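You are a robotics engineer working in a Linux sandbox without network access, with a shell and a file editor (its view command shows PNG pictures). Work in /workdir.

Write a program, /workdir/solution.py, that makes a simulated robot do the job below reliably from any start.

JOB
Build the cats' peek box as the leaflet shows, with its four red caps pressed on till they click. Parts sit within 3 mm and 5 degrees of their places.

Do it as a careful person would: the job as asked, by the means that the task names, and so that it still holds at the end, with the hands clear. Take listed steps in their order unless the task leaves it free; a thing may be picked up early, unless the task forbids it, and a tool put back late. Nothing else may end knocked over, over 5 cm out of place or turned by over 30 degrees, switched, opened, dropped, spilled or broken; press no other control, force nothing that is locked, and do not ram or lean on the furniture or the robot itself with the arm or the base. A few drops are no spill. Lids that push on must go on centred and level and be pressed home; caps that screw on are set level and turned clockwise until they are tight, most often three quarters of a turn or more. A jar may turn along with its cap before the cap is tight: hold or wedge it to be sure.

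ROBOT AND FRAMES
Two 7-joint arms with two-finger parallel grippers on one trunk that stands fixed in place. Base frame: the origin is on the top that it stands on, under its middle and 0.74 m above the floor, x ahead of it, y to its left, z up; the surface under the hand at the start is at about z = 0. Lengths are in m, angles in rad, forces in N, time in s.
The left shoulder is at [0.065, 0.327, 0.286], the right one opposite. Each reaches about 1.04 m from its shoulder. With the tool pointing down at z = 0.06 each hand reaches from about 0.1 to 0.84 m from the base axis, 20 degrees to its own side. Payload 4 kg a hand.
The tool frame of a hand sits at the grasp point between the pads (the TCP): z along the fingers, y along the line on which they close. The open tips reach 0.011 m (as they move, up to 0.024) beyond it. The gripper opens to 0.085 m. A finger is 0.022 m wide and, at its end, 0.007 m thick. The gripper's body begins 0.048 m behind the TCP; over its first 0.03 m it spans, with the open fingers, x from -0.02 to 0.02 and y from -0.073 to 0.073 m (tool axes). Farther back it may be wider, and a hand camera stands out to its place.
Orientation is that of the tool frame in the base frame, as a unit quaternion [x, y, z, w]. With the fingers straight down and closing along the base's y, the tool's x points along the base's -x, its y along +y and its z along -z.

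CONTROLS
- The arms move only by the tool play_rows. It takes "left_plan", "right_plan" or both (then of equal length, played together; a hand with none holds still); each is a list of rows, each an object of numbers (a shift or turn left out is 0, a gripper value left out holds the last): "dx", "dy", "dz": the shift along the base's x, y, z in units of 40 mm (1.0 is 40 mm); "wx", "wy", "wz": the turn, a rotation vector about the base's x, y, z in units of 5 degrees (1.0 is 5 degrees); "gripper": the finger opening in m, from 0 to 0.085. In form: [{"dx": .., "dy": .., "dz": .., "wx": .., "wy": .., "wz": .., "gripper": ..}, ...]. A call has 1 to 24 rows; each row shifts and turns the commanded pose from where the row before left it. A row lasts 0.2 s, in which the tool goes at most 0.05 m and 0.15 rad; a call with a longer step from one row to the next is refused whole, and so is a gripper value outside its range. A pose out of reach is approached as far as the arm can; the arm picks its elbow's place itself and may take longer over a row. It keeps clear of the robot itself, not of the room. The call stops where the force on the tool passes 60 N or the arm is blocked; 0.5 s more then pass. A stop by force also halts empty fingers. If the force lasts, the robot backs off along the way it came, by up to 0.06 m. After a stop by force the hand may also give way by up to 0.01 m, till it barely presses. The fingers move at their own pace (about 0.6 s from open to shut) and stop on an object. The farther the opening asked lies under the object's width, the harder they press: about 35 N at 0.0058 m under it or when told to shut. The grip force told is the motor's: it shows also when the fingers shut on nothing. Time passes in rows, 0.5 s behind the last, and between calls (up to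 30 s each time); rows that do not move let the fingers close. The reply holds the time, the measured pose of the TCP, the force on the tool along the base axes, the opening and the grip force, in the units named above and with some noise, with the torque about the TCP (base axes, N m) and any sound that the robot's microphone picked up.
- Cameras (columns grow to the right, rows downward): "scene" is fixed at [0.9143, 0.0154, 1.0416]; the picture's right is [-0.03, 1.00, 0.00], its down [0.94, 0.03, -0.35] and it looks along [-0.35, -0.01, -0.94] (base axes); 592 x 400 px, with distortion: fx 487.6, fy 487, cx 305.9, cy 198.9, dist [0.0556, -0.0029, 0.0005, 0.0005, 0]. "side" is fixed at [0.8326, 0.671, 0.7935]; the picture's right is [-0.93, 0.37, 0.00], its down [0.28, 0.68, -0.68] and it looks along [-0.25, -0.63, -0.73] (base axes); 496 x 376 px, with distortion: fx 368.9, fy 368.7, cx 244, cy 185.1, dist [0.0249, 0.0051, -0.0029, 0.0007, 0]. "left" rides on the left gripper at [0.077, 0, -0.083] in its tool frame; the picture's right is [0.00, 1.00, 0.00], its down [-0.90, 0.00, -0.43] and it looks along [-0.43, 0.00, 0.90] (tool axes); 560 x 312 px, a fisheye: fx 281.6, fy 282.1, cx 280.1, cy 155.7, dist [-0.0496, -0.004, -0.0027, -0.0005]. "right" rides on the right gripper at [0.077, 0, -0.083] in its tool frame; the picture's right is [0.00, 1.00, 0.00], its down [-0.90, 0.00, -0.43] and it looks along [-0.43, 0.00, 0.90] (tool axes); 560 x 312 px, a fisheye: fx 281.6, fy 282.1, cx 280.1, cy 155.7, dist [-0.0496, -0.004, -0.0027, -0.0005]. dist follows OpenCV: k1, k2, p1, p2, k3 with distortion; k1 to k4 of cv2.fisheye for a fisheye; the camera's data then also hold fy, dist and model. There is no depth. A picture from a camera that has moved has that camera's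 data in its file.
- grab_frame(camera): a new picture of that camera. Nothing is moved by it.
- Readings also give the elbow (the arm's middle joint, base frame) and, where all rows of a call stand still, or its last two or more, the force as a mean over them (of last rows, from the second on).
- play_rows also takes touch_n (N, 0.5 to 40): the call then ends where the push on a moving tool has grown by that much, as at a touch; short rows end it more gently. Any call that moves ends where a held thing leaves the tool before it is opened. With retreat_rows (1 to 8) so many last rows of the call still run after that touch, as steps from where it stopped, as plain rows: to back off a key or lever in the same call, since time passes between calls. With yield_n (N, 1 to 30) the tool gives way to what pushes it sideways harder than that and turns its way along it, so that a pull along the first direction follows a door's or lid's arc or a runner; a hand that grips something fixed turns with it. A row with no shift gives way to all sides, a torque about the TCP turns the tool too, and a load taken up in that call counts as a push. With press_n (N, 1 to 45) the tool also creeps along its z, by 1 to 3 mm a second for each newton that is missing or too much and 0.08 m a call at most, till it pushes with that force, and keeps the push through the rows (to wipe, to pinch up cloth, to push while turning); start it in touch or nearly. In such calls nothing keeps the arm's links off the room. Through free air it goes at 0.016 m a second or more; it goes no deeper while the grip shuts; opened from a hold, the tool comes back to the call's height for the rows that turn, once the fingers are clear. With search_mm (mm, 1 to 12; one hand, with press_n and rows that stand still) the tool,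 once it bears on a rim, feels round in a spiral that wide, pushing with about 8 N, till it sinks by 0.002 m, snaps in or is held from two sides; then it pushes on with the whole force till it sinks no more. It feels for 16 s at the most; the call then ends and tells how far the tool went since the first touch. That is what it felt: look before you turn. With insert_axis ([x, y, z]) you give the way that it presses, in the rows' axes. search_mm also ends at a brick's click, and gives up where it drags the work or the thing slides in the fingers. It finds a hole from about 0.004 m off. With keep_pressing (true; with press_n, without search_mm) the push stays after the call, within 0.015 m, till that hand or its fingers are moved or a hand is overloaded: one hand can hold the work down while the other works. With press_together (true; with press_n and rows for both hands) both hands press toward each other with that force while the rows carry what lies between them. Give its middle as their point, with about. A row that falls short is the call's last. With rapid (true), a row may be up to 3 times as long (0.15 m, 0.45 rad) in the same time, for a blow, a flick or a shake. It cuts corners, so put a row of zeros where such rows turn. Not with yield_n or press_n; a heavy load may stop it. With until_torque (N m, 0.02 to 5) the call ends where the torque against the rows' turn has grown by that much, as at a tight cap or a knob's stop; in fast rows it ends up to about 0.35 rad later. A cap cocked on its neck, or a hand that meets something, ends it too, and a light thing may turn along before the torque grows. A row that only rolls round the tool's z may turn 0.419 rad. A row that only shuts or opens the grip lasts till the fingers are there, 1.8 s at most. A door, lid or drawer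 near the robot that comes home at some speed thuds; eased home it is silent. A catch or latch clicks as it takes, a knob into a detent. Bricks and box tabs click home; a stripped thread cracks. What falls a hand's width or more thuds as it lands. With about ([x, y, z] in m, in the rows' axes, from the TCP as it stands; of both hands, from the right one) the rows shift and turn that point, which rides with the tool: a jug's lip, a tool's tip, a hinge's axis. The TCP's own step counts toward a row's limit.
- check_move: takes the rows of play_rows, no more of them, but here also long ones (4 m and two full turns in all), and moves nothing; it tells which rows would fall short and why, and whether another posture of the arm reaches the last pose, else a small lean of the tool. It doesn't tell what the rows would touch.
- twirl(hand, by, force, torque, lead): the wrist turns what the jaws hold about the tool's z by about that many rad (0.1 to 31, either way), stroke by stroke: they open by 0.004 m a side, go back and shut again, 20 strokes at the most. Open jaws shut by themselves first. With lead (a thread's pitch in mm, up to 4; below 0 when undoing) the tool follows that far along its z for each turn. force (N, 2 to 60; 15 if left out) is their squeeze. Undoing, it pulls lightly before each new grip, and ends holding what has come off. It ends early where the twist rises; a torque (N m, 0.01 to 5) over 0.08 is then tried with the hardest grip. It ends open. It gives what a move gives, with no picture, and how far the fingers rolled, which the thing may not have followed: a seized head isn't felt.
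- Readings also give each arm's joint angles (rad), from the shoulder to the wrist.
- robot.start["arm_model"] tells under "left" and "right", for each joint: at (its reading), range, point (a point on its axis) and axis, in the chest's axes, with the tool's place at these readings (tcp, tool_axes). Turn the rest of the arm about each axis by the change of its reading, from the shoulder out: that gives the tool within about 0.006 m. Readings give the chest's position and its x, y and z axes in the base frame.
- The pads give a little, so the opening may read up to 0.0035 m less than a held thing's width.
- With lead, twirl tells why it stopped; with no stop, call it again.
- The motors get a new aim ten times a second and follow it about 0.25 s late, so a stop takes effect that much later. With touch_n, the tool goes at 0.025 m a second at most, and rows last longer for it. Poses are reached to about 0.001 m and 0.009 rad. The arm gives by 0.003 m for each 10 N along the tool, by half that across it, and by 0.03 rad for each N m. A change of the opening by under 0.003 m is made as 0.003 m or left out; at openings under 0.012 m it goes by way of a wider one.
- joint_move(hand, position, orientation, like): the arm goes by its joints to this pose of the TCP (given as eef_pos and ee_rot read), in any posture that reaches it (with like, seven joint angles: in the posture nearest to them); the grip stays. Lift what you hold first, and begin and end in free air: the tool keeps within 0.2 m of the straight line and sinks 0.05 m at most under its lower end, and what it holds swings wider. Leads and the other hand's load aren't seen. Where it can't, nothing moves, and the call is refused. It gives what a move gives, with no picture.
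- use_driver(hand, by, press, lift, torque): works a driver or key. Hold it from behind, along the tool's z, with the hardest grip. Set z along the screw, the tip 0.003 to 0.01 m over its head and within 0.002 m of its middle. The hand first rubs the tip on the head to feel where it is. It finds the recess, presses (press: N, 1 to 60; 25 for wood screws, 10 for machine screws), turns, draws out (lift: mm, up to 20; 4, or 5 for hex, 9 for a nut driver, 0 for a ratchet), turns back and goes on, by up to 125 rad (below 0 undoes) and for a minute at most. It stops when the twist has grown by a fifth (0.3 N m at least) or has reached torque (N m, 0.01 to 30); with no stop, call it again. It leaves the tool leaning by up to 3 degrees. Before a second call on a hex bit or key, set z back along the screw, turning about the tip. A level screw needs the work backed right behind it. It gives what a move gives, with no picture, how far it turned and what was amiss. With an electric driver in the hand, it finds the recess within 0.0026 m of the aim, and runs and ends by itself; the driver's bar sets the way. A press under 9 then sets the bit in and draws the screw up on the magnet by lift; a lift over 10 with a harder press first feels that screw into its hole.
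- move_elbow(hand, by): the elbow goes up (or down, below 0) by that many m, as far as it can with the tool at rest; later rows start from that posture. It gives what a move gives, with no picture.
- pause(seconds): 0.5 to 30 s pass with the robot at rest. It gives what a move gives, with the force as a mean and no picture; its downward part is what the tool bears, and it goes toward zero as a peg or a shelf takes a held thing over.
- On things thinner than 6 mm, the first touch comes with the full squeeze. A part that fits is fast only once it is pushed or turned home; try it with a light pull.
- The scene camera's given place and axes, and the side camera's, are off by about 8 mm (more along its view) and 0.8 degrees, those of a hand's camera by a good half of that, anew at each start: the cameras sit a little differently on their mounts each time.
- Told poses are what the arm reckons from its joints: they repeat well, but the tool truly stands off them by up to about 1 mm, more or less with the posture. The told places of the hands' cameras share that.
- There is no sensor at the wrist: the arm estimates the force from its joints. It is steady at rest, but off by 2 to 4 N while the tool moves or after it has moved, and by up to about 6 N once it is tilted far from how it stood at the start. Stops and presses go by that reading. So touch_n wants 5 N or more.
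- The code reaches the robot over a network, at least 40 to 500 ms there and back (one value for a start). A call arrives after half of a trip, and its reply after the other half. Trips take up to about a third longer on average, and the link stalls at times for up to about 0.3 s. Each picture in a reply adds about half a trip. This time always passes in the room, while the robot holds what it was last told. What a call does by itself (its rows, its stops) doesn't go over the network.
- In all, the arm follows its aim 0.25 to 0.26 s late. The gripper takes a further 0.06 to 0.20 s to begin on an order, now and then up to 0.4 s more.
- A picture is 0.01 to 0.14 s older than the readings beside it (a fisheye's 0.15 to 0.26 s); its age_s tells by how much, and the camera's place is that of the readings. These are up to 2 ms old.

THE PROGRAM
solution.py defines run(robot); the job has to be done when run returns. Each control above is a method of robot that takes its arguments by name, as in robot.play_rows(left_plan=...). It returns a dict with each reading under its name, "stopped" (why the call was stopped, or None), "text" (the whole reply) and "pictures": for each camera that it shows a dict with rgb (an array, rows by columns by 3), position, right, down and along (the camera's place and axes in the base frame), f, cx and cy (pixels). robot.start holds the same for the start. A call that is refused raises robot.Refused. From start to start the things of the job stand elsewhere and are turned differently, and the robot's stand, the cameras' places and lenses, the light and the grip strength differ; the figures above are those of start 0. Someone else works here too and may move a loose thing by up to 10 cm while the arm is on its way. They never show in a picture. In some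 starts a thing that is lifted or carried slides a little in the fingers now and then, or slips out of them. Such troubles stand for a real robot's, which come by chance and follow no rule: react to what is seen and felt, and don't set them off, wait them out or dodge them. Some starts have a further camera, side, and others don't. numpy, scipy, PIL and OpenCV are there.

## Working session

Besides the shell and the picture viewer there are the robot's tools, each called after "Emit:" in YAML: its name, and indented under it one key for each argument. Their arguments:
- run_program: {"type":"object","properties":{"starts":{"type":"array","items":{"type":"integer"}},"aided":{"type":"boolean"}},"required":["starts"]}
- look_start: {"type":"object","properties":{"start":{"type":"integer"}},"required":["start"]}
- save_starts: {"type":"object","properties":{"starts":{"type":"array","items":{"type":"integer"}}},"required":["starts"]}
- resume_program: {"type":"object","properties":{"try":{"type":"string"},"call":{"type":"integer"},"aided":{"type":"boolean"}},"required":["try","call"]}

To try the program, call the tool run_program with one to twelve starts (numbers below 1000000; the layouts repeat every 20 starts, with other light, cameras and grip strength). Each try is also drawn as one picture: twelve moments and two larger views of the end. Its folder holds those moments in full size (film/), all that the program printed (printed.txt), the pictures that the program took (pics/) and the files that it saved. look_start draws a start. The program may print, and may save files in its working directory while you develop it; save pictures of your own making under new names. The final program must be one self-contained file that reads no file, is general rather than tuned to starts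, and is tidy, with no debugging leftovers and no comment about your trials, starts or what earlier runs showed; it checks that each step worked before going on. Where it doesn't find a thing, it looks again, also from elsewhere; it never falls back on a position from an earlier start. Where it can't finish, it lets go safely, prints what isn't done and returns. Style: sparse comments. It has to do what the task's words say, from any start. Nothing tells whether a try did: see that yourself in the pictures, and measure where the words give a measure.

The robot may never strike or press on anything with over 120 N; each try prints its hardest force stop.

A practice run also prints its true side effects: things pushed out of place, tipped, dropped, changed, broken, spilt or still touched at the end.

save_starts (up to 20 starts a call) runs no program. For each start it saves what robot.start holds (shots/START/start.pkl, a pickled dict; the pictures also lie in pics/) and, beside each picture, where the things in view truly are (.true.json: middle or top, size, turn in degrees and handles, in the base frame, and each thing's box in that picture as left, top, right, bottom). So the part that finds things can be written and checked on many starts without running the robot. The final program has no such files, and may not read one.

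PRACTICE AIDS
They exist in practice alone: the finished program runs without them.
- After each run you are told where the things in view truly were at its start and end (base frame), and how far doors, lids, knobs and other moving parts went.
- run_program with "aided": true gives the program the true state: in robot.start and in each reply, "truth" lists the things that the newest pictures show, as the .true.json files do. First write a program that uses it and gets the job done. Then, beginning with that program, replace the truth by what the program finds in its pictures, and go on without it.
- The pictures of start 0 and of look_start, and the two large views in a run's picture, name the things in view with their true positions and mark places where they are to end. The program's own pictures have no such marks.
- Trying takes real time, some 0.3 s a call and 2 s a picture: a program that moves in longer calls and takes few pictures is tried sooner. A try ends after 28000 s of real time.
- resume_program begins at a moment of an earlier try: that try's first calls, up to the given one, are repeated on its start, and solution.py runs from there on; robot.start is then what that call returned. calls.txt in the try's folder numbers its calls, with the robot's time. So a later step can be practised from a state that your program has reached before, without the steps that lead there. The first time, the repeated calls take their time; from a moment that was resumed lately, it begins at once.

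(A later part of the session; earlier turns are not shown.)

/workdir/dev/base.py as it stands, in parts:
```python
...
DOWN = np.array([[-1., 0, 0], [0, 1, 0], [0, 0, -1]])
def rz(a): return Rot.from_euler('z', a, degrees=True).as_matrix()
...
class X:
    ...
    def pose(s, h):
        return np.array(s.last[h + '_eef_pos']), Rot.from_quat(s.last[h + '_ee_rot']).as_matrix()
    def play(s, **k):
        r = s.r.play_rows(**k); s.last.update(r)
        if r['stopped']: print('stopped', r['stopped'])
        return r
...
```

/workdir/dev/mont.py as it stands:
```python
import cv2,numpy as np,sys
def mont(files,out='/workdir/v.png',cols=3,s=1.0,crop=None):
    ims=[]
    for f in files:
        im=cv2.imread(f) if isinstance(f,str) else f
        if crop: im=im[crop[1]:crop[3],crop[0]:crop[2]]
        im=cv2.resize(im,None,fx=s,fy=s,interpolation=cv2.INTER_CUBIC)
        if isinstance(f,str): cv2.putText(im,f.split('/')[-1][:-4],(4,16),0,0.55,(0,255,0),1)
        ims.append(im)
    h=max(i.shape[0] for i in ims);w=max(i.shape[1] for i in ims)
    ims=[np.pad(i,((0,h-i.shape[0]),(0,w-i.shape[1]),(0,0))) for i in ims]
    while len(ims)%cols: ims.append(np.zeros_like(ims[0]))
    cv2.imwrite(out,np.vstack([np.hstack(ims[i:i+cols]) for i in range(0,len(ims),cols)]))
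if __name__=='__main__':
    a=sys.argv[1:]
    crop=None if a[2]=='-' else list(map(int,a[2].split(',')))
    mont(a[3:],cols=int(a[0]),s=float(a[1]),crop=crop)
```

Emit:
run_program:
  starts: [1]
  aided: true

```text
start 1: the program ran to its end; ended at 80 s after 77 calls; force stops 0; side effects: none; picture: runs/005_start1/film.png
truly, at the start (base frame, m): corner post middle [0.628, -0.369, 0.042], turned 157.0 degrees; corner post middle [0.595, -0.404, 0.013], turned -159.0 degrees; corner post middle [0.524, -0.404, 0.013], turned 165.0 degrees; corner post middle [0.635, -0.107, 0.053], turned -180.0 degrees; long wall middle [0.455, 0.355, 0.038], turned 90.0 degrees; short wall middle [0.555, 0.355, 0.039], turned 90.0 degrees; long wall middle [0.405, 0.355, 0.038], turned 90.0 degrees; short wall middle [0.505, 0.355, 0.039], turned 90.0 degrees; long divider middle [0.655, 0.355, 0.04], turned 90.0 degrees; short divider middle [0.605, 0.355, 0.041], turned 90.0 degrees; peek box lid middle [0.465, -0.205, 0.033], turned 90.0 degrees; post cap middle [0.648, -0.01, 0.02], turned 90.0 degrees; post cap middle [0.686, -0.125, 0.02], turned 55.0 degrees; post cap middle [0.648, 0.11, 0.02], turned 90.0 degrees; post cap middle [0.691, 0.082, 0.02], turned 68.0 degrees; peek box floor middle [0.5, 0.08, 0.018], turned 90.0 degrees
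truly, at the end (base frame, m): corner post middle [0.628, -0.369, 0.042], turned 157.0 degrees; corner post middle [0.595, -0.404, 0.013], turned -159.0 degrees; corner post middle [0.524, -0.404, 0.013], turned 165.0 degrees; corner post middle [0.635, -0.107, 0.053], turned -180.0 degrees; long wall middle [0.455, 0.355, 0.038], turned 90.0 degrees; short wall middle [0.555, 0.355, 0.039], turned 90.0 degrees; long wall middle [0.405, 0.355, 0.038], turned 90.0 degrees; short wall middle [0.505, 0.355, 0.039], turned 90.0 degrees; long divider middle [0.655, 0.355, 0.04], turned 90.0 degrees; short divider middle [0.605, 0.355, 0.041], turned 90.0 degrees; peek box lid middle [0.465, -0.205, 0.033], turned 90.0 degrees; post cap middle [0.648, -0.01, 0.02], turned 90.0 degrees; post cap middle [0.686, -0.125, 0.02], turned 55.0 degrees; post cap middle [0.648, 0.11, 0.02], turned 90.0 degrees; post cap middle [0.691, 0.082, 0.02], turned 68.0 degrees; peek box floor middle [0.508, 0.08, 0.018], turned 90.0 degrees
here)', 'right hand would fall short': 'row 1 (row 1: joint 4 at its end (1 is at the shoulder); short by 0.157 m and 0.0 rad; no clear posture reaches the last pose from here)', 'truth': [{'name': 'corner post', 'centre': [0.628, -0.369, 0.042], 'size': [0.026, 0.026, 0.084], 'yaw': 157.0, 'tilt': 0, 'foot_top_z': [0.0, 0.084]}, {'name': 'corner post', 'centre': [0.595, -0.404, 0.013], 'size': [0.026, 0.026, 0.084], 'yaw': -159.0, 'tilt': 90, 'foot_top_z': [0.0, 0.026]}, {'name': 'corner post', 'centre': [0.524, -0.404, 0.013], 'size': [0.026, 0.026, 0.084], 'yaw': 165.0, 'tilt': 90, 'foot_top_z': [0.0, 0.026]}, {'name': 'corner post', 'centre': [0.635, -0.107, 0.053], 'size': [0.026, 0.026, 0.084], 'yaw': -180.0, 'tilt': 0, 'foot_top_z': [0.011, 0.095]},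 {'name': 'long wall', 'centre': [0.455, 0.355, 0.038], 'size': [0.181, 0.005, 0.057], 'yaw': 90.0, 'tilt': 0, 'foot_top_z': [0.01, 0.067]}, {'name': 'short wall', 'centre': [0.555, 0.355, 0.039], 'size': [0.121, 0.005, 0.057], 'yaw': 90.0, 'tilt': 0, 'foot_top_z': [0.01, 0.067]}, {'name': 'long wall', 'centre': [0.405, 0.355, 0.038], 'size': [0.181, 0.005, 0.057], 'yaw': 90.0, 'tilt': 0, 'foot_top_z': [0.01, 0.067]}, {'name': 'short wall', 'centre': [0.505, 0.355, 0.039], 'size': [0.121, 0.005, 0.057], 'yaw': 90.0, 'tilt': 0, 'foot_top_z': [0.01, 0.067]}, {'name': 'long divider', 'centre': [0.655, 0.355, 0.04], 'size': [0.188, 0.005, 0.061], 'yaw': 90.0, 'tilt': 0, 'foot_top_z': [0.01, 0.071]}, {'name': 'short divider', 'centre': [0.605, 0.355, 0.041], 'size': [0.128, 0.005, 0.061], 'yaw': 90.0, 'tilt': 0, 'foot_top_z': [0.01, 0.071]}, {'name': 'peek box lid', 'centre': [0.465, -0.205, 0.033], 'size': [0.23, 0.17, 0.03], 'yaw': 90.0, 'tilt': 0, 'foot_top_z': [0.018, 0.048]}, {'name': 'post cap', 'centre': [0.648, -0.01, 0.02], 'size': [0.024, 0.024, 0.02], 'yaw': 90.0, 'tilt': 0, 'foot_top_z': [0.01, 0.03]}, {'name': 'post cap', 'centre': [0.686, -0.125, 0.02], 'size': [0.024, 0.024, 0.02], 'yaw': 55.0, 'tilt': 0, 'foot_top_z': [0.01, 0.03]}, {'name': 'post cap', 'centre': [0.648, 0.11, 0.02], 'size': [0.024, 0.024, 0.02], 'yaw': 90.0, 'tilt': 0, 'foot_top_z': [0.01, 0.03]}, {'name': 'post cap', 'centre': [0.691, 0.082, 0.02], 'size': [0.024, 0.024, 0.02], 'yaw': 68.0, 'tilt': 0, 'foot_top_z': [0.01, 0.03]}, {'name': 'peek box floor', 'centre': [0.508, 0.08, 0.018], 'size': [0.23, 0.17, 0.016], 'yaw': 90.0, 'tilt': 0, 'foot_top_z': [0.01, 0.026]}], 'pictures': {}}
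0.15016722679138184 0.14984323300000002
```

```bash
cd /workdir; cut -c1-330 runs/005_start1/printed.txt | grep -v -e ^left -e chest | head -90; cd runs/005_start1;  python3 ../../dev/mont.py 3 1.3 80,100,480,312 grip_{85,60,40,26,12,0}.png
```

```text
go 5.3 [459.8  29.9 100.5] [0. 0. 2.] [0.0, -1.3, -0.2] [0.07, 0.07, 0.07] 0.0852 0.1 None
still 6.5 [459.7  29.9 100.5] [0. 0. 2.] [0.0, -1.3, -0.3] [0.06, 0.06, 0.08] 0.0852 0.0 None
still 7.7 [459.7  29.9 100.5] [0. 0. 2.] [0.0, -1.3, -0.3] [0.06, 0.07, 0.08] 0.0852 0.0 None
dx .3 9.3 [459.7  29.9 100.4] [0. 0. 2.] [-0.3, -1.3, -0.2] [0.13, 0.05, 0.1] 0.0852 0.1 None
dx .3 10.1 [459.8  29.9 100.5] [0. 0. 2.] [-0.2, -1.3, -0.3] [0.12, 0.05, 0.1] 0.0852 0.0 None
dx .3 10.9 [461.1  29.9 100.2] [0. 0. 2.] [-0.8, -1.2, -0.2] [0.13, -0.01, 0.09] 0.0852 0.0 None
dx .3 11.7 [461.1  30.  100.3] [0. 0. 2.] [-1.0, -1.2, -0.1] [0.13, -0.03, 0.09] 0.0852 0.0 None
dx .3 12.5 [461.1  30.  100.3] [0. 0. 2.] [-1.0, -1.1, 0.0] [0.11, -0.04, 0.09] 0.0852 0.0 None
dx -.3 13.3 [461.1  30.  100.3] [0. 0. 2.] [-0.9, -1.1, 0.1] [0.12, -0.01, 0.08] 0.0852 0.1 None
dx -.3 14.1 [461.1  30.  100.3] [0. 0. 2.] [-0.8, -1.1, 0.0] [0.09, -0.01, 0.08] 0.0852 0.1 None
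dx -.3 14.9 [461.1  30.  100.3] [0. 0. 2.] [-1.0, -1.0, -0.2] [0.09, -0.03, 0.09] 0.0852 0.1 None
dx -.3 15.7 [459.9  30.1 100.4] [0. 0. 2.] [-0.8, -0.9, 0.0] [0.1, -0.04, 0.04] 0.0852 0.0 None
dx -.3 16.5 [459.9  30.  100.3] [0. 0. 2.] [-0.8, -1.1, 0.0] [0.13, -0.04, 0.04] 0.0852 0.1 None
dy .5 17.3 [459.9  30.  100.3] [0. 0. 2.] [-0.9, -1.2, 0.1] [0.12, -0.04, 0.05] 0.0852 0.1 None
dy .5 18.1 [459.5  31.2 100.4] [0. 0. 2.] [-0.7, -0.7, -0.1] [0.07, -0.02, 0.0] 0.0852 0.1 None
dy .5 19.0 [459.6  31.2 100.7] [0. 0. 2.] [-0.6, -0.7, 0.1] [0.06, -0.01, -0.01] 0.0852 0.1 None
dy .5 19.8 [460.3  32.  100.2] [0. 0. 2.] [-1.0, -0.7, -0.1] [0.08, -0.08, 0.0] 0.0852 0.2 None
wz 2 20.6 [460.4  31.9 100.3] [0. 0. 2.] [-0.9, -0.7, -0.1] [0.09, -0.06, 0.0] 0.0852 0.0 None
wz 2 21.4 [460.4  32.  100.3] [0. 0. 2.] [-0.8, -0.8, -0.2] [0.09, -0.05, 0.0] 0.0852 0.0 None
wz 2 22.2 [460.4  31.9 100.3] [0. 0. 2.] [-1.1, -0.9, -0.1] [0.1, -0.09, -0.01] 0.0852 0.0 None
wz 2 23.0 [460.4  31.9 100.3] [0. 0. 2.] [-0.9, -0.6, -0.3] [0.07, -0.06, 0.0] 0.0852 0.1 None
wz -2 23.8 [460.4  31.9 100.3] [0. 0. 2.] [-0.8, -0.7, 0.0] [0.08, -0.04, -0.01] 0.0852 0.1 None
wz -2 24.6 [460.3  31.9 100.3] [0. 0. 2.] [-1.0, -0.7, -0.1] [0.08, -0.09, 0.0] 0.0852 0.0 None
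wz -2 25.4 [460.4  31.9 100.3] [0. 0. 2.] [-0.7, -0.7, -0.3] [0.09, -0.04, 0.0] 0.0852 0.0 None
wz -2 26.2 [460.4  31.9 100.3] [0. 0. 2.] [-0.9, -0.7, -0.3] [0.07, -0.05, -0.01] 0.0852 0.0 None
wx 2 27.1 [460.4  31.9 100.3] [0. 0. 2.] [-0.9, -0.7, -0.3] [0.08, -0.07, 0.0] 0.0852 0.0 None
wx 2 27.9 [460.4  31.9 100.3] [0. 0. 2.] [-0.8, -0.6, -0.2] [0.06, -0.04, -0.01] 0.0852 0.1 None
wx 2 28.7 [460.4  31.9 100.3] [0. 0. 2.] [-0.9, -0.7, -0.4] [0.07, -0.06, 0.0] 0.0852 0.1 None
go 29.5 [459.9  30.  100.6] [ 2. -2.  2.] [-1.1, -0.3, -0.4] [0.06, -0.08, 0.02] 0.0852 0.1 None
go 30.3 [459.7  30.1  99.2] [ 0.  0. -6.] [-1.0, -0.7, 0.3] [0.18, -0.08, 0.08] 0.0852 0.0 None
go 31.1 [459.9  30.  100.2] [0. 0. 2.] [-0.8, -0.2, -0.6] [0.09, -0.08, 0.0] 0.0852 0.0 None
go 31.9 [459.8  30.  100.1] [0. 0. 2.] [-0.9, -0.3, -0.8] [0.09, -0.09, 0.01] 0.0852 0.1 None
grip 0.085 32.7 [459.8  30.  100.1] [0. 0. 2.] [-0.8, -0.2, -0.7] [0.07, -0.09, 0.01] 0.0852 0.0 None
stopped stopped in row 8 (right hand): the force on the tool changed by as much as was asked; the commanded pose now lies on the row's line, as far along as the tool got
touch 36.0 [460.7  35.9  36.6] [0. 0. 2.] [-1.2, 0.5, -0.1] [0.07, -0.06, -0.01] 0.0852 0.0 stopped in row 8 (right hand): the force on the tool changed by as much as was asked; the commanded pose now lies on the row's line, as far along as the tool got
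pause 37.1 [459.7  34.9  36.5] [0. 0. 2.] [-1.1, -0.1, -0.4] [0.06, -0.04, -0.06] 0.0852 0.0 None
grip 0.06 39.3 [460.3  29.9  99.9] [ 6.  0. -4.] [-0.4, 0.0, -2.4] [-0.13, 0.02, -0.02] 0.0604 0.1 None
stopped stopped in row 9 (right hand): the force on the tool changed by as much as was asked; the commanded pose now lies on the row's line, as far along as the tool got
touch 42.9 [461.   30.7  44.6] [-2. -2. -4.] [0.2, -0.3, 0.7] [0.11, 0.11, 0.03] 0.0604 0.1 stopped in row 9 (right hand): the force on the tool changed by as much as was asked; the commanded pose now lies on the row's line, as far along as the tool got
pause 44.0 [461.   30.6  44.7] [-2. -2. -4.] [0.0, -0.6, 0.5] [0.13, 0.13, 0.04] 0.0604 0.2 None
grip 0.04 46.2 [458.8  29.5  99.8] [4. 6. 4.] [-0.5, -0.7, -1.4] [0.11, 0.04, -0.1] 0.0404 0.0 None
stopped stopped in row 6 (right hand): the force on the tool changed by as much as was asked; the commanded pose now lies on the row's line, as far along as the tool got
touch 49.3 [460.7  29.8  48. ] [-4.  0. -4.] [-1.5, 0.0, -0.5] [-0.09, -0.05, 0.06] 0.0404 0.0 stopped in row 6 (right hand): the force on the tool changed by as much as was asked; the commanded pose now lies on the row's line, as far along as the tool got
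pause 50.4 [460.8  29.9  48.1] [-4.  0. -4.] [-2.0, -0.2, 1.0] [-0.09, 0.02, 0.09] 0.0404 0.1 None
grip 0.026 52.4 [459.5  29.7 100.3] [ 2. -6.  6.] [-1.0, 0.6, -1.0] [0.02, -0.07, 0.01] 0.0264 0.0 None
stopped stopped in row 8 (right hand): the force on the tool changed by as much as was asked; the commanded pose now lies on the row's line, as far along as the tool got
touch 55.7 [461.   31.   49.7] [-4.  0. -4.] [-0.8, 0.1, 0.5] [0.07, 0.02, -0.14] 0.0264 0.0 stopped in row 8 (right hand): the force on the tool changed by as much as was asked; the commanded pose now lies on the row's line, as far along as the tool got
pause 56.8 [460.2  30.3  49.7] [-4.  0. -4.] [-1.1, -0.1, 0.2] [0.07, -0.01, -0.12] 0.0264 0.1 None
grip 0.012 59.1 [459.9  30.1  99.9] [ 0.  4. -2.] [-0.2, 0.0, -1.5] [0.0, 0.07, -0.04] 0.0124 0.1 None
stopped stopped in row 10 (right hand): the force on the tool changed by as much as was asked; the commanded pose now lies on the row's line, as far along as the tool got
touch 62.7 [462.7  31.8  49.9] [ 2. -2. -2.] [-0.9, -0.8, 0.0] [0.1, -0.04, -0.04] 0.0124 0.0 stopped in row 10 (right hand): the force on the tool changed by as much as was asked; the commanded pose now lies on the row's line, as far along as the tool got
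pause 63.8 [462.8  31.8  49.9] [ 4. -2. -2.] [-0.7, -0.7, -0.4] [0.07, 0.01, -0.07] 0.0124 0.0 None
grip 0.0 65.9 [459.7  29.9 100.4] [ 6. -2. -2.] [-1.1, 0.3, -2.1] [-0.04, 0.07, -0.08] 0.0 25.7 None
stopped stopped in row 7 (right hand): the force on the tool changed by as much as was asked; the commanded pose now lies on the row's line, as far along as the tool got
touch 69.1 [461.   30.6  49.8] [-2.  4. -2.] [-0.9, -0.5, -0.7] [0.08, 0.04, -0.12] 0.0 25.1 stopped in row 7 (right hand): the force on the tool changed by as much as was asked; the commanded pose now lies on the row's line, as far along as the tool got
clock: 69.1
right_eef_pos: [0.461, 0.0306, 0.0498]
right_ee_rot: [0.001, 1.0, -0.001, -0.002]
right_contact_force: [-0.9, -0.5, -0.7]
right_ft_torque: [0.08, 0.04, -0.12]
right_grip_width: 0.0
right_grip_force: 25.1
right_joint angles: [0.443, 0.897, -0.517, 1.475, 0.51, 0.909, 2.025]
right_elbow: [0.358, -0.195, 0.551]
right joints allow a turn about the tool's z of: [6.283, -1.396]
stopped in row 7 (right hand): the force on the tool changed by as much as was asked; the commanded pose now lies on the row's line, as far along as the tool got
pause 70.2 [461.1  30.5  49.8] [-2.  4. -2.] [-0.7, -0.8, -0.8] [0.12, 0.03, -0.12] 0.0 25.1 None
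side 73.4 [394.5  81.   37.3] [4. 0. 0.] [-1.4, 0.2, -0.2] [0.03, -0.11, -0.06] 0.0 25.4 None
push 76.0 [412.5  81.9  37.5] [6. 4. 4.] [-7.4, 0.8, 1.0] [-0.07, -0.47, -0.12] 0.0 24.6 None
pause 77.1 [412.5  81.9  37.5] [6. 4. 4.] [-7.2, 0.6, 0.9] [-0.03, -0.43, -0.11] 0.0 24.6 None
[{'name': 'peek box floor', 'centre': [0.508, 0.08, 0.018], 'size': [0.23, 0.17, 0.016], 'yaw': 90.0, 'tilt': 0, 'foot_top_z': [0.01, 0.026]}]
{'stopped': None, 'text': 'right hand would fall short: row 1 (row 1: joint 4 at its end (1 is at the shoulder); short by 0.157 m and 0.0 rad; no clear posture reaches the last pose from here)', 'right hand would fall short': 'row 1 (row 1: joint 4 at its end (1 is at the shoulder); short by 0.157 m and 0.0 rad; no clear posture
0.15016722679138184 0.14984323300000002
```

View /workdir/v.png

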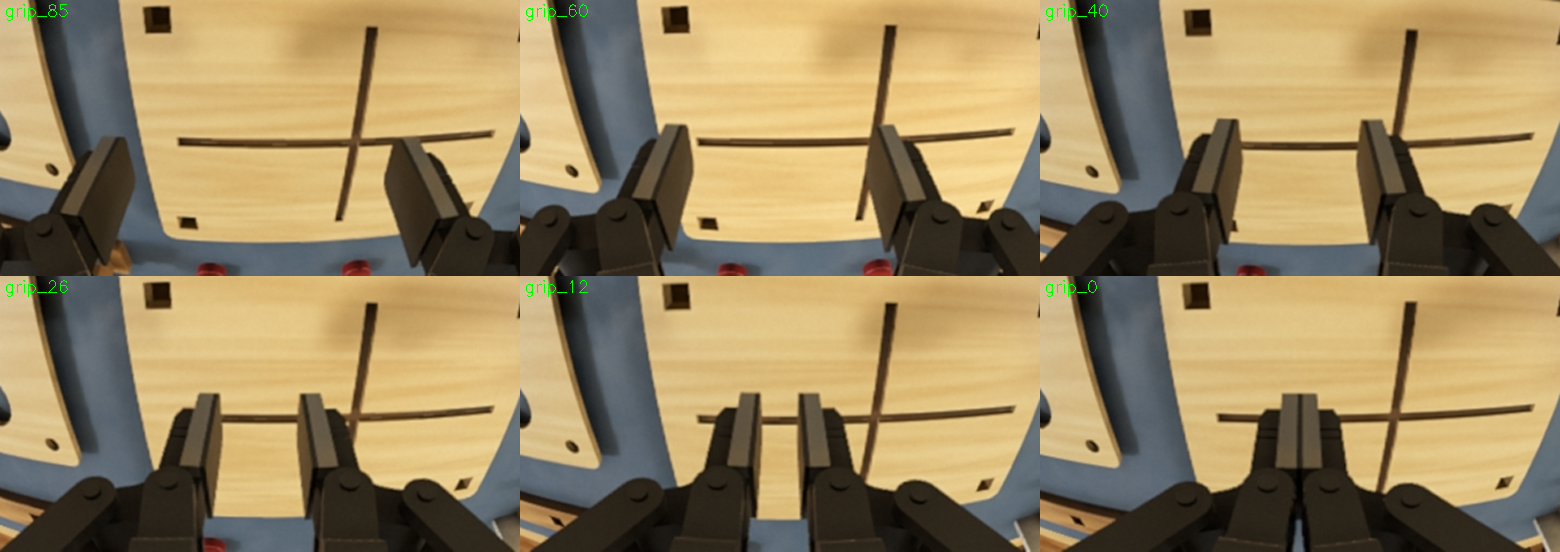

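```bash
cd /workdir
cat > dev/e1.py <<'E'
def run(robot):
    x = X(robot)
    h='right'
    cp, cR = x.pose(h); cR = DOWN.copy()
    def rows(d, w=(0,0,0), n=1):
        nonlocal cp, cR
        d=np.array(d,float); w=np.array(w,float)
        cp = cp + d; cR = Rot.from_rotvec(w).as_matrix() @ cR
        return [dict(zip(('dx', 'dy', 'dz', 'wx', 'wy', 'wz'), map(float, list(d / n / 0.04) + list(np.degrees(w) / n / 5))))]*n
    def show(tag):
        p, R = x.pose(h)
        print(tag, x.last['clock'], np.round((p-cp)*1000,1), np.round(Rot.from_matrix(R@cR.T).as_rotvec()*1000,1), x.last[h+'_contact_force'], x.last[h+'_joint angles'][2], x.last['stopped'])
    x.play(right_plan=rows(np.array([0.46,0.03,0.12])-cp, n=8)); show('go')
    rng=np.random.default_rng(0)
    for name,kw in (('plain',{}),('yield',{'yield_n':30}),('touch',{'touch_n':20})):
        for i in range(4):
            x.play(right_plan=rows([0,0,-0.006],n=1),**kw); show(name+' dz6')
        for i in range(3):
            x.play(right_plan=rows([0.0003,0,0],n=1),**kw); show(name+' dx.3')
        for i in range(3):
            x.play(right_plan=rows([0,0,0],[0,0,0.003],n=1),**kw); show(name+' wz3')
        x.play(right_plan=rows([0,0,0.024],n=12),**kw); show(name+' slow')
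    for i in range(3):
        x.play(right_plan=rows([0,0,0.01],[0,0,0.05])+rows([0,0,-0.01],[0,0,-0.05])); show('jog')
    for i in range(3):
        x.play(right_plan=rows([0,0,0.002],[0,0,0.0])+rows([0,0,-0.002],[0,0,0])); show('jog2')
    for i in range(3):
        cp=cp+[0.0003,0,0]; cR=rz(0.15)@cR
        x.last.update(robot.joint_move(hand=h, position=list(map(float,cp)), orientation=list(map(float,Rot.from_matrix(cR).as_quat())), like=x.last[h+'_joint angles'])); show('joint')
    for i in range(3):
        x.play(right_plan=rows([0,0,-0.004],n=1)); show('dz4')
    for i in range(3):
        x.play(right_plan=[{}]*2, press_n=3); show('press')
E
cat dev/base.py dev/e1.py > solution.py
```

```text
(no output)
```

Emit:
run_program:
  starts: [2,3,4,5]

```text
start 2: the program ran to its end; ended at 67 s after 49 calls; force stops 0; side effects: none; picture: runs/006_start2/film.png
truly, at the start (base frame, m): corner post middle [0.635, -0.305, 0.053], turned -180.0 degrees; corner post middle [0.635, -0.239, 0.053], turned 90.0 degrees; corner post middle [0.635, -0.173, 0.053], turned 0.0 degrees; corner post middle [0.635, -0.107, 0.053], turned -180.0 degrees; long wall middle [0.455, 0.355, 0.038], turned 90.0 degrees; short wall middle [0.555, 0.355, 0.039], turned 90.0 degrees; long wall middle [0.405, 0.355, 0.038], turned 90.0 degrees; short wall middle [0.505, 0.355, 0.039], turned 90.0 degrees; long divider middle [0.655, 0.355, 0.04], turned 90.0 degrees; short divider middle [0.605, 0.355, 0.041], turned 90.0 degrees; peek box lid middle [0.465, -0.205, 0.033], turned 90.0 degrees; post cap middle [0.711, -0.124, 0.015], turned -93.0 degrees; post cap middle [0.648, 0.05, 0.02], turned 90.0 degrees; post cap middle [0.648, 0.11,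 0.02], turned 90.0 degrees; post cap middle [0.712, 0.343, 0.014], turned 132.0 degrees; peek box floor middle [0.5, 0.08, 0.018], turned 90.0 degrees
truly, at the end (base frame, m): corner post middle [0.635, -0.305, 0.053], turned -180.0 degrees; corner post middle [0.635, -0.239, 0.053], turned 90.0 degrees; corner post middle [0.635, -0.173, 0.053], turned 0.0 degrees; corner post middle [0.635, -0.107, 0.053], turned -180.0 degrees; long wall middle [0.455, 0.355, 0.038], turned 90.0 degrees; short wall middle [0.555, 0.355, 0.039], turned 90.0 degrees; long wall middle [0.405, 0.355, 0.038], turned 90.0 degrees; short wall middle [0.505, 0.355, 0.039], turned 90.0 degrees; long divider middle [0.655, 0.355, 0.04], turned 90.0 degrees; short divider middle [0.605, 0.355, 0.041], turned 90.0 degrees; peek box lid middle [0.465, -0.205, 0.033], turned 90.0 degrees; post cap middle [0.711, -0.124, 0.015], turned -93.0 degrees; post cap middle [0.648, 0.05, 0.02], turned 90.0 degrees; post cap middle [0.648, 0.11, 0.02], turned 90.0 degrees; post cap middle [0.712, 0.343, 0.014], turned 132.0 degrees; peek box floor middle [0.5, 0.08, 0.018], turned 90.0 degrees
-0.625 None
yield dz6 23.3 [-0.3 -1.2  0.3] [ 0. -2. -1.] [0.9, 1.4, -0.4] -0.621 None
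yield dx.3 24.4 [-0.2 -0.4  0.3] [ 2. -2. -1.] [-0.1, 3.5, -0.9] -0.621 None
yield dx.3 25.6 [-0.5 -0.3  0.4] [ 2. -2. -1.] [-0.1, 3.5, -0.7] -0.621 None
yield dx.3 26.7 [-0.  -0.8  0.5] [ 2. -2. -1.] [-1.2, 3.1, -1.2] -0.621 None
yield wz3 27.8 [-0.1 -0.8  0.4] [ 2. -2. -4.] [-1.3, 3.2, -1.2] -0.621 None
yield wz3 29.0 [-0.1 -0.8  0.6] [ 2. -2.  3.] [1.2, 2.9, -0.1] -0.623 None
yield wz3 30.1 [-0.1 -0.8  0.3] [ 2. -2. -0.] [1.1, 2.8, 0.1] -0.623 None
yield slow 33.4 [-0.  -0.5  0.2] [ 2. -2. -0.] [1.3, 1.3, -1.0] -0.641 None
touch dz6 34.6 [-0.  -0.2  0.4] [ 2. -2. -0.] [0.9, 2.3, 1.1] -0.635 None
touch dz6 35.8 [-0.3 -0.8 -0.3] [ 0. -2. -0.] [2.3, 2.8, -0.8] -0.632 None
touch dz6 36.9 [-0.3 -0.4  0.1] [ 2. -2. -0.] [1.3, 1.6, -0.3] -0.628 None
touch dz6 38.2 [-0.  -0.2  0. ] [ 0. -2. -0.] [1.1, 2.3, 0.2] -0.623 None
touch dx.3 39.3 [-0.2 -0.1  0.2] [ 2. -2. -0.] [0.9, 2.4, 0.3] -0.623 None
touch dx.3 40.4 [-0.5 -0.1  0.2] [ 2. -2. -0.] [1.0, 2.3, 0.3] -0.623 None
touch dx.3 41.5 [-0.1 -1.   0.3] [ 2. -2. -0.] [2.0, 2.7, 1.0] -0.623 None
touch wz3 42.6 [-0.2 -1.   0.2] [ 2. -2. -3.] [2.2, 2.8, 1.0] -0.623 None
touch wz3 43.8 [-0.1 -1.   0.3] [ 2. -2.  2.] [2.4, 2.9, 2.0] -0.627 None
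touch wz3 44.9 [-0.2 -1.   0.2] [ 2. -2. -1.] [2.5, 2.9, 1.8] -0.627 None
touch slow 48.2 [-0.2 -0.6  0.4] [ 0. -2. -1.] [-0.1, 2.6, -1.2] -0.644 None
jog 49.6 [-0.  -0.8  0.5] [ 2. -2.  1.] [0.7, 2.7, -0.4] -0.646 None
jog 50.9 [-0.1 -0.6  0.1] [ 2. -2. -1.] [1.6, 1.7, -0.4] -0.644 None
jog 52.3 [-0.9 -0.5  0.1] [ 2.1 -4.  -1. ] [-0.2, 2.7, 0.2] -0.644 None
jog2 53.6 [-0.1 -0.2 -0.1] [ 2. -2.  1.] [0.7, 3.2, -1.1] -0.646 None
jog2 55.0 [-0.2 -0.3  0.2] [ 2. -2.  1.] [2.4, 1.7, -0.2] -0.646 None
jog2 56.3 [-0.5 -0.7  0.9] [ 2. -2.  1.] [1.6, 2.4, 1.0] -0.646 None
joint 57.4 [-0.4  0.3 -0.1] [ 2.  -2.  -1.6] [1.0, 2.4, 0.5] -0.646 None
joint 58.5 [ 0.5 -0.1  0. ] [ 2.  -2.  -4.2] [2.0, 1.7, -0.2] -0.646 None
joint 59.6 [ 0.2 -0.1 -0.2] [ 2.  -2.   1.1] [2.5, 0.6, -0.4] -0.648 None
dz4 60.8 [0.2 0.  0.1] [ 2.  -2.   1.1] [0.7, 2.0, 0.1] -0.646 None
dz4 61.9 [0.3 0.3 0. ] [ 2.  -2.   1.1] [1.0, 2.6, -0.1] -0.642 None
dz4 63.0 [-0.  0.  0.] [2.  0.  1.1] [3.1, 1.6, -0.5] -0.639 None
press 64.4 [ 0.2  0.2 -3.7] [2.  0.  1.1] [0.9, 2.0, 0.5] -0.637 None
press 65.7 [ 0.3  0.1 -5.5] [ 2.  -2.   1.1] [1.3, 1.4, 0.6] -0.635 None
press 67.0 [ 0.5  0.  -7.1] [ 2.  -2.   1.1] [0.8, 0.8, 0.8] -0.635 None

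start 3: the program ran to its end; ended at 55 s after 49 calls; force stops 0; side effects: none; picture: runs/006_start3/film.png
truly, at the start (base frame, m): corner post middle [0.613, -0.47, 0.042], turned 134.0 degrees; corner post middle [0.679, -0.439, 0.052], turned -148.0 degrees; corner post middle [0.635, -0.273, 0.053], turned 0.0 degrees; corner post middle [0.677, -0.22, 0.052], turned 134.0 degrees; long wall middle [0.455, 0.255, 0.038], turned 90.0 degrees; short wall middle [0.555, 0.255, 0.039], turned 90.0 degrees; long wall middle [0.405, 0.255, 0.038], turned 90.0 degrees; short wall middle [0.505, 0.255, 0.039], turned 90.0 degrees; long divider middle [0.655, 0.255, 0.04], turned 90.0 degrees; short divider middle [0.605, 0.255, 0.041], turned 90.0 degrees; peek box lid middle [0.465, -0.305, 0.033], turned 90.0 degrees; post cap middle [0.648, -0.11, 0.02], turned 90.0 degrees; post cap middle [0.713, -0.028, 0.014], turned 26.0 degrees; post cap middle [0.526, 0.124, 0.02], turned -84.0 degrees; post cap middle [0.648, 0.07, 0.02], turned 90.0 degrees; peek box leaflet middle [0.227, 0.073, 0.133], turned 91.0 degrees
truly, at the end (base frame, m): corner post middle [0.613, -0.47, 0.042], turned 134.0 degrees; corner post middle [0.679, -0.439, 0.052], turned -148.0 degrees; corner post middle [0.635, -0.273, 0.053], turned 0.0 degrees; corner post middle [0.677, -0.22, 0.052], turned 134.0 degrees; long wall middle [0.455, 0.255, 0.038], turned 90.0 degrees; short wall middle [0.555, 0.255, 0.039], turned 90.0 degrees; long wall middle [0.405, 0.255, 0.038], turned 90.0 degrees; short wall middle [0.505, 0.255, 0.039], turned 90.0 degrees; long divider middle [0.655, 0.255, 0.04], turned 90.0 degrees; short divider middle [0.605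, 0.255, 0.041], turned 90.0 degrees; peek box lid middle [0.465, -0.305, 0.033], turned 90.0 degrees; post cap middle [0.648, -0.11, 0.02], turned 90.0 degrees; post cap middle [0.713, -0.028, 0.014], turned 26.0 degrees; post cap middle [0.526, 0.124, 0.02], turned -84.0 degrees; post cap middle [0.648, 0.07, 0.02], turned 90.0 degrees; peek box floor middle [0.5, -0.02, 0.018], turned 90.0 degrees
 0.3] [ 0.  0. -1.] [-0.2, 0.5, 1.6] 1.496 None
yield dz6 19.2 [-1.   0.   0.3] [-0.  2. -1.] [1.0, 0.1, 1.3] 1.489 None
yield dx.3 20.1 [-0.2  0.5 -0.1] [ 0.  0. -1.] [0.4, -0.4, 1.1] 1.489 None
yield dx.3 20.9 [-0.5  0.5  0. ] [ 0.  0. -1.] [0.5, -0.3, 1.3] 1.489 None
yield dx.3 21.8 [-0.4 -0.5  0. ] [ 0.  0. -1.] [-0.2, 0.2, 1.3] 1.489 None
yield wz3 22.7 [-0.5 -0.4  0.1] [ 0.  0. -4.] [0.0, 0.0, 1.2] 1.489 None
yield wz3 23.6 [ 0.1  0.  -0.1] [0. 0. 3.] [0.2, -0.3, 0.9] 1.487 None
yield wz3 24.5 [-0.   0.1 -0.1] [ 0.  0. -0.] [0.1, 0.0, 1.1] 1.487 None
yield slow 27.6 [-0.6  0.4  0.2] [ 0.  0. -0.] [1.1, -0.4, -1.2] 1.503 None
touch dz6 28.5 [-0.4  0.1  0.4] [-2. -0. -0.] [1.2, -0.1, 1.5] 1.497 None
touch dz6 29.4 [-0.4  0.3 -0.3] [-2. -0. -0.] [-0.3, 0.4, 0.8] 1.489 None
touch dz6 30.3 [-0.4  0.7  0.2] [ 0.  0. -0.] [-0.1, 0.0, 0.4] 1.482 None
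touch dz6 31.2 [0.1 0.5 0.7] [ 0.  0. -0.] [0.4, -0.2, 0.8] 1.475 None
touch dx.3 32.1 [-0.4  0.6  0.9] [ 0.  0. -0.] [0.4, -0.3, 0.9] 1.475 None
touch dx.3 33.0 [-0.2 -0.2  0.7] [ 0.  0. -0.] [0.1, 0.3, 1.0] 1.475 None
touch dx.3 33.9 [-0.5 -0.2  0.8] [ 0.  0. -0.] [0.3, 0.1, 0.9] 1.475 None
touch wz3 34.8 [-0.6 -0.2  0.7] [ 0.  0. -3.] [0.1, 0.0, 1.0] 1.475 None
touch wz3 35.7 [-0.5 -0.2  0.6] [0. 0. 2.] [0.2, 0.7, 0.5] 1.473 None
touch wz3 36.6 [-0.5 -0.2  0.8] [ 0.  0. -1.] [0.2, 0.7, 0.9] 1.473 None
touch slow 39.7 [-0.3 -0.1  0.6] [ 0.  0. -1.] [0.2, 1.0, -1.1] 1.489 None
jog 40.7 [0.1 0.  0.1] [0. 0. 1.] [0.1, -0.1, 0.8] 1.499 None
jog 41.8 [ 0.1 -0.1  0.5] [-2. -2.  1.] [0.5, 0.3, 0.4] 1.497 None
jog 42.9 [ 0.1 -0.3  0.1] [ 0. -2.  1.] [0.5, 0.7, 0.8] 1.492 None
jog2 44.0 [-0.2 -0.2  0.1] [ 0.1 -4.   1. ] [1.0, 0.5, 0.4] 1.492 None
jog2 45.0 [-0.2 -0.4  0.4] [ 0.1 -4.   1. ] [1.1, 0.6, 0.4] 1.492 None
jog2 46.1 [-0.3 -0.5  0.3] [ 0.1 -4.   1. ] [0.6, 0.6, 0.3] 1.491 None
joint 47.1 [0.5 0.5 0.4] [ 0.  -2.  -1.6] [0.5, 0.2, 0.0] 1.452 None
joint 48.2 [-0.1  0.   0.1] [ 0.  -2.  -4.2] [0.1, 0.7, -0.7] 1.431 None
joint 49.1 [-0.3  0.3  0.3] [ 0.  -2.   1.1] [0.2, 0.2, -1.0] 1.431 None
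dz4 50.0 [-0.4  0.1  0. ] [ 0.  -2.   1.1] [-1.0, 0.2, 0.3] 1.426 None
dz4 50.9 [-0.4  0.1  0.2] [ 0.  -2.   1.1] [-1.2, 0.2, 1.0] 1.421 None
dz4 51.7 [-0.1  0.3 -0.3] [ 0.  -2.   1.1] [-0.3, 0.8, 0.9] 1.415 None
press 52.8 [-0.2  0.3 -1.3] [ 0.  -2.   1.1] [0.2, 0.3, 1.1] 1.415 None
press 53.9 [-0.2  0.  -2.2] [ 0.  -2.   1.1] [-0.1, 0.7, 1.7] 1.414 None
press 54.9 [-0.2  0.1 -3.3] [ 0.  -2.   1.1] [0.0, 0.6, 1.9] 1.412 None

start 4: the program ran to its end; ended at 48 s after 49 calls; force stops 0; side effects: none; picture: runs/006_start4/film.png
truly, at the start (base frame, m): corner post middle [0.544, -0.404, 0.013], turned 161.0 degrees; corner post middle [0.635, -0.239, 0.053], turned 90.0 degrees; corner post middle [0.635, -0.173, 0.053], turned 0.0 degrees; corner post middle [0.635, -0.107, 0.053], turned -180.0 degrees; long wall middle [0.455, 0.355, 0.038], turned 90.0 degrees; short wall middle [0.555, 0.355, 0.039], turned 90.0 degrees; long wall middle [0.405, 0.355, 0.038], turned 90.0 degrees; short wall middle [0.505, 0.355, 0.039], turned 90.0 degrees; long divider middle [0.655, 0.355, 0.04], turned 90.0 degrees; short divider middle [0.605, 0.355, 0.041], turned 90.0 degrees; peek box lid middle [0.465, -0.205, 0.033], turned 90.0 degrees; post cap middle [0.648, -0.01, 0.02], turned 90.0 degrees; post cap middle [0.633, 0.072, 0.02], turned -89.0 degrees; post cap middle [0.648, 0.11, 0.02], turned 90.0 degrees; post cap middle [0.648, 0.17, 0.02], turned 90.0 degrees; peek box leaflet middle [0.238, 0.021, 0.133], turned 88.0 degrees
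truly, at the end (base frame, m): corner post middle [0.544, -0.404, 0.013], turned 161.0 degrees; corner post middle [0.635, -0.239, 0.053], turned 90.0 degrees; corner post middle [0.635, -0.173, 0.053], turned 0.0 degrees; corner post middle [0.635, -0.107, 0.053], turned -180.0 degrees; long wall middle [0.455, 0.355, 0.038], turned 90.0 degrees; short wall middle [0.555, 0.355, 0.039], turned 90.0 degrees; long wall middle [0.405, 0.355, 0.038], turned 90.0 degrees; short wall middle [0.505, 0.355, 0.039], turned 90.0 degrees; long divider middle [0.655, 0.355, 0.04], turned 90.0 degrees; short divider middle [0.605, 0.355, 0.041], turned 90.0 degrees; peek box lid middle [0.465, -0.205, 0.033], turned 90.0 degrees; post cap middle [0.648, -0.01, 0.02], turned 90.0 degrees; post cap middle [0.633, 0.072, 0.02], turned -89.0 degrees; post cap middle [0.648, 0.11, 0.02], turned 90.0 degrees; post cap middle [0.648, 0.17, 0.02], turned 90.0 degrees; peek box floor middle [0.5, 0.08, 0.018], turned 90.0 degrees
.1 [ 0.2 -0.1 -0.8] [0. 0. 1.] [-0.7, -0.2, 0.8] -0.525 None
yield dx.3 17.9 [ 0.1 -0.1 -0.4] [ 2.  0. -1.] [-0.7, -0.3, 0.9] -0.525 None
yield dx.3 18.6 [-0.2 -0.1 -0.5] [ 2.  0. -1.] [-0.6, -0.3, 0.8] -0.525 None
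yield dx.3 19.4 [-0.5 -0.1 -0.5] [ 2.  0. -1.] [-0.6, -0.3, 0.8] -0.525 None
yield wz3 20.1 [-0.5 -0.1 -0.5] [ 2.  0. -4.] [-0.6, -0.3, 0.9] -0.525 None
yield wz3 20.9 [ 0.7 -0.4 -0.5] [2. 0. 3.] [-0.4, -0.3, 0.8] -0.527 None
yield wz3 21.6 [ 0.6 -0.3 -0.7] [ 2.  0. -0.] [-0.4, -0.4, 0.9] -0.527 None
yield slow 24.6 [ 0.5 -0.4 -0.2] [ 2.  0. -0.] [0.7, -0.1, 0.2] -0.545 None
touch dz6 25.4 [-0.4 -0.9 -0.1] [ 2.  0. -0.] [0.4, -0.1, -0.1] -0.541 None
touch dz6 26.1 [ 0.1 -0.5 -0.9] [ 0.  0. -0.] [0.5, -0.1, -0.2] -0.538 None
touch dz6 26.9 [ 0.4 -0.1 -0.5] [ 2.  0. -0.] [0.8, -0.4, 0.4] -0.534 None
touch dz6 27.7 [ 0.4 -0.6 -0.2] [ 2.  0. -0.] [0.6, -0.7, -0.4] -0.531 None
touch dx.3 28.5 [ 0.1 -0.7 -0.1] [ 2.  0. -0.] [0.6, -0.6, -0.4] -0.531 None
touch dx.3 29.2 [-0.2 -0.7 -0.1] [ 2.  0. -0.] [0.6, -0.6, -0.5] -0.531 None
touch dx.3 30.0 [-0.5 -0.7 -0.1] [ 2.  0. -0.] [0.6, -0.6, -0.5] -0.531 None
touch wz3 30.7 [-0.5 -0.7 -0.1] [ 2.  0. -3.] [0.6, -0.7, -0.5] -0.531 None
touch wz3 31.5 [-0.4 -0.7  0. ] [2. 0. 2.] [0.6, -0.3, -0.4] -0.532 None
touch wz3 32.2 [-0.5 -0.7 -0.2] [ 2.  0. -1.] [0.6, -0.3, -0.6] -0.532 None
touch slow 35.2 [-0.  -0.5 -0.6] [ 2.  0. -1.] [0.6, -1.4, -0.8] -0.55 None
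jog 36.3 [ 0.2 -1.  -0.7] [ 2.1 -4.   1. ] [0.0, -0.4, -1.0] -0.55 None
jog 37.3 [ 0.1 -1.  -0.4] [ 4.1 -5.9 -3. ] [0.3, 0.2, 0.4] -0.55 None
jog 38.2 [-0.3 -0.6 -0.3] [5.9 4.1 1. ] [-0.6, 0.3, 0.3] -0.555 None
jog2 39.2 [-0.3 -0.8 -0.4] [6.  2.1 1. ] [-0.3, 0.5, 0.2] -0.555 None
jog2 40.1 [-0.3 -0.7 -0.4] [5.9 4.1 1. ] [0.1, 0.5, 0.5] -0.555 None
jog2 41.1 [ 0.5 -0.6  0. ] [5.9 4.1 1. ] [-0.2, 0.5, 0.6] -0.555 None
joint 41.8 [ 0.2 -0.6  0. ] [ 5.9  4.1 -1.6] [-0.2, 0.6, 0.6] -0.555 None
joint 42.6 [-0.1 -0.6  0.1] [ 5.9  4.1 -4.2] [-0.3, 0.6, 0.7] -0.557 None
joint 43.4 [ 0.2  0.  -0.1] [-0.   2.  -0.9] [0.2, 0.6, 0.8] -0.555 None
dz4 44.1 [ 0.3 -0.2 -0.2] [-0.1  4.  -0.9] [0.4, 0.5, 1.2] -0.553 None
dz4 44.9 [ 0.6  0.  -0.8] [-0.1  4.  -0.9] [0.4, 1.2, 0.9] -0.55 None
dz4 45.6 [0.4 0.1 0.1] [-0.   2.  -0.9] [0.1, 0.9, 1.1] -0.548 None
press 46.6 [ 0.6 -0.2 -1.2] [-0.   2.  -0.9] [-0.1, 1.0, 1.3] -0.548 None
press 47.5 [ 0.4 -0.3 -2.4] [-0.   2.  -0.9] [-0.3, 1.0, 1.5] -0.546 None
press 48.5 [ 0.6 -0.2 -3.3] [-0.   2.  -0.9] [-0.5, 0.9, 1.4] -0.546 None

start 5: the program ran to its end; ended at 51 s after 49 calls; force stops 0; side effects: none; picture: runs/006_start5/film.png
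truly, at the start (base frame, m): corner post middle [0.572, -0.519, 0.013], turned 164.0 degrees; corner post middle [0.635, -0.339, 0.053], turned 90.0 degrees; corner post middle [0.635, -0.273, 0.053], turned 0.0 degrees; corner post middle [0.593, -0.221, 0.052], turned -97.0 degrees; long wall middle [0.455, 0.255, 0.038], turned 90.0 degrees; short wall middle [0.555, 0.255, 0.039], turned 90.0 degrees; long wall middle [0.405, 0.255, 0.038], turned 90.0 degrees; short wall middle [0.505, 0.255, 0.039], turned 90.0 degrees; long divider middle [0.655, 0.255, 0.04], turned 90.0 degrees; short divider middle [0.605, 0.255, 0.041], turned 90.0 degrees; peek box lid middle [0.465, -0.305, 0.033], turned 90.0 degrees; post cap middle [0.648, -0.11, 0.02], turned 90.0 degrees; post cap middle [0.502, 0.147, 0.02], turned -112.0 degrees; post cap middle [0.648, 0.01, 0.02], turned 90.0 degrees; post cap middle [0.648, 0.07, 0.02], turned 90.0 degrees; peek box leaflet middle [0.186, 0.037, 0.133], turned 84.0 degrees
truly, at the end (base frame, m): corner post middle [0.572, -0.519, 0.013], turned 164.0 degrees; corner post middle [0.635, -0.339, 0.053], turned 90.0 degrees; corner post middle [0.635, -0.273, 0.053], turned 0.0 degrees; corner post middle [0.593, -0.221, 0.052], turned -97.0 degrees; long wall middle [0.455, 0.255, 0.038], turned 90.0 degrees; short wall middle [0.555, 0.255, 0.039], turned 90.0 degrees; long wall middle [0.405, 0.255, 0.038], turned 90.0 degrees; short wall middle [0.505, 0.255, 0.039], turned 90.0 degrees; long divider middle [0.655, 0.255, 0.04], turned 90.0 degrees; short divider middle [0.605, 0.255, 0.041], turned 90.0 degrees; peek box lid middle [0.465, -0.305, 0.033], turned 90.0 degrees; post cap middle [0.648, -0.11, 0.02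], turned 90.0 degrees; post cap middle [0.502, 0.147, 0.02], turned -112.0 degrees; post cap middle [0.648, 0.01, 0.02], turned 90.0 degrees; post cap middle [0.648, 0.07, 0.02], turned 90.0 degrees; peek box floor middle [0.5, -0.02, 0.018], turned 90.0 degrees
[-0.  -0.1  0.5] [ 2.  0. -1.] [0.4, -0.2, -0.1] -0.969 None
yield dx.3 17.2 [-0.3 -0.2  0.3] [ 2.  0. -1.] [0.4, -0.3, -0.2] -0.967 None
yield dx.3 18.0 [-0.6 -0.2  0.3] [ 0.  0. -1.] [0.3, -0.3, -0.2] -0.967 None
yield dx.3 18.8 [ 0.2 -0.5  0.3] [ 0.  0. -1.] [-0.1, 0.7, -0.7] -0.967 None
yield wz3 19.6 [ 0.1 -0.4  0.2] [ 0.  0. -4.] [-0.1, 0.7, -0.8] -0.967 None
yield wz3 20.4 [ 0.1 -0.3  0.5] [ 2. -2.  5.] [0.0, 1.2, 0.1] -0.969 None
yield wz3 21.2 [ 0.1 -0.4  0.2] [ 0.  0. -0.] [0.0, 1.3, 0.2] -0.969 None
yield slow 24.2 [-0.  -0.3 -0.1] [ 2. -2. -0.] [-0.4, -0.4, -1.1] -0.988 None
touch dz6 25.0 [ 0.1 -0.1  0.5] [ 0.  0. -0.] [0.4, 1.1, 1.2] -0.983 None
touch dz6 25.9 [0.2 0.3 0.1] [0. 0. 2.] [0.4, 1.3, -0.5] -0.976 None
touch dz6 27.5 [1.6 0.  0.2] [ 2.  0. -0.] [-1.1, 1.1, -0.7] -0.969 None
touch dz6 28.3 [ 0.3  0.1 -0.1] [ 0.  0. -0.] [0.2, 0.9, -0.7] -0.963 None
touch dx.3 29.8 [0.2 0.  0.1] [ 0.  0. -0.] [0.2, 0.8, -0.6] -0.963 None
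touch dx.3 30.6 [-0.1  0.   0.1] [ 0.  0. -0.] [0.2, 0.8, -0.6] -0.963 None
touch dx.3 31.4 [-0.4  0.   0.1] [ 2.  0. -0.] [0.2, 0.8, -0.6] -0.963 None
touch wz3 32.2 [-0.4  0.   0.1] [ 0.  0. -3.] [0.2, 0.8, -0.7] -0.963 None
touch wz3 33.0 [-0.4  0.   0.2] [2. 0. 2.] [0.3, 1.1, -1.3] -0.965 None
touch wz3 33.8 [-0.4  0.   0. ] [0. 0. 1.] [0.5, 1.1, -1.2] -0.965 None
touch slow 36.8 [-0.  -0.4  0.5] [ 2. -2.  1.] [-1.1, 1.8, -0.4] -0.984 None
jog 37.8 [-0.2 -0.3 -0.4] [ 2. -2. -1.] [-0.7, 0.2, -1.1] -0.981 None
jog 38.8 [-0.  -0.2 -0.3] [ 4.1 -3.9 -1. ] [0.1, 0.7, 0.6] -0.981 None
jog 39.8 [-0.4 -0.6 -0.2] [-3.9 -4.1  1. ] [0.0, 0.2, -0.5] -0.976 None
jog2 40.8 [-0.3  0.4  0. ] [-3.9 -4.1  1. ] [-0.1, 0.0, -0.9] -0.976 None
jog2 41.8 [-0.5  0.2  0.1] [-3.9 -4.1  1. ] [-1.6, 0.5, -0.4] -0.976 None
jog2 42.8 [-0.5  0.1 -0.1] [-3.9 -4.1  1. ] [-1.5, 2.0, -0.1] -0.976 None
joint 43.6 [ 0.1 -0.2  0. ] [-3.9 -4.1 -1.6] [0.2, 1.6, -0.2] -0.976 None
joint 44.4 [-0.6  0.   0. ] [-1.9 -4.  -4.2] [0.7, 0.2, -0.6] -0.963 None
joint 45.3 [-0.   0.1  0.5] [-0.   2.   1.1] [-0.1, -0.4, 0.8] -0.941 None
dz4 46.0 [ 0.1  0.3 -0.2] [-0.   2.   1.1] [1.0, 0.9, 0.9] -0.937 None
dz4 46.9 [-0.2  0.1 -0.2] [-2.   2.   1.1] [1.1, 1.0, -0.4] -0.934 None
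dz4 47.6 [-0.2  0.3 -0.2] [-0.   2.   1.1] [0.1, 0.8, 0.5] -0.93 None
press 48.6 [-0.2  0.2 -2.1] [-0.   2.   1.1] [0.2, 0.7, -0.2] -0.929 None
press 49.6 [ 0.1  0.2 -5.2] [-0.   2.   1.1] [-0.3, -0.6, 0.4] -0.925 None
press 50.6 [ 0.4  0.4 -7.2] [-0.   2.   1.1] [-0.6, 2.0, 0.9] -0.923 None
```

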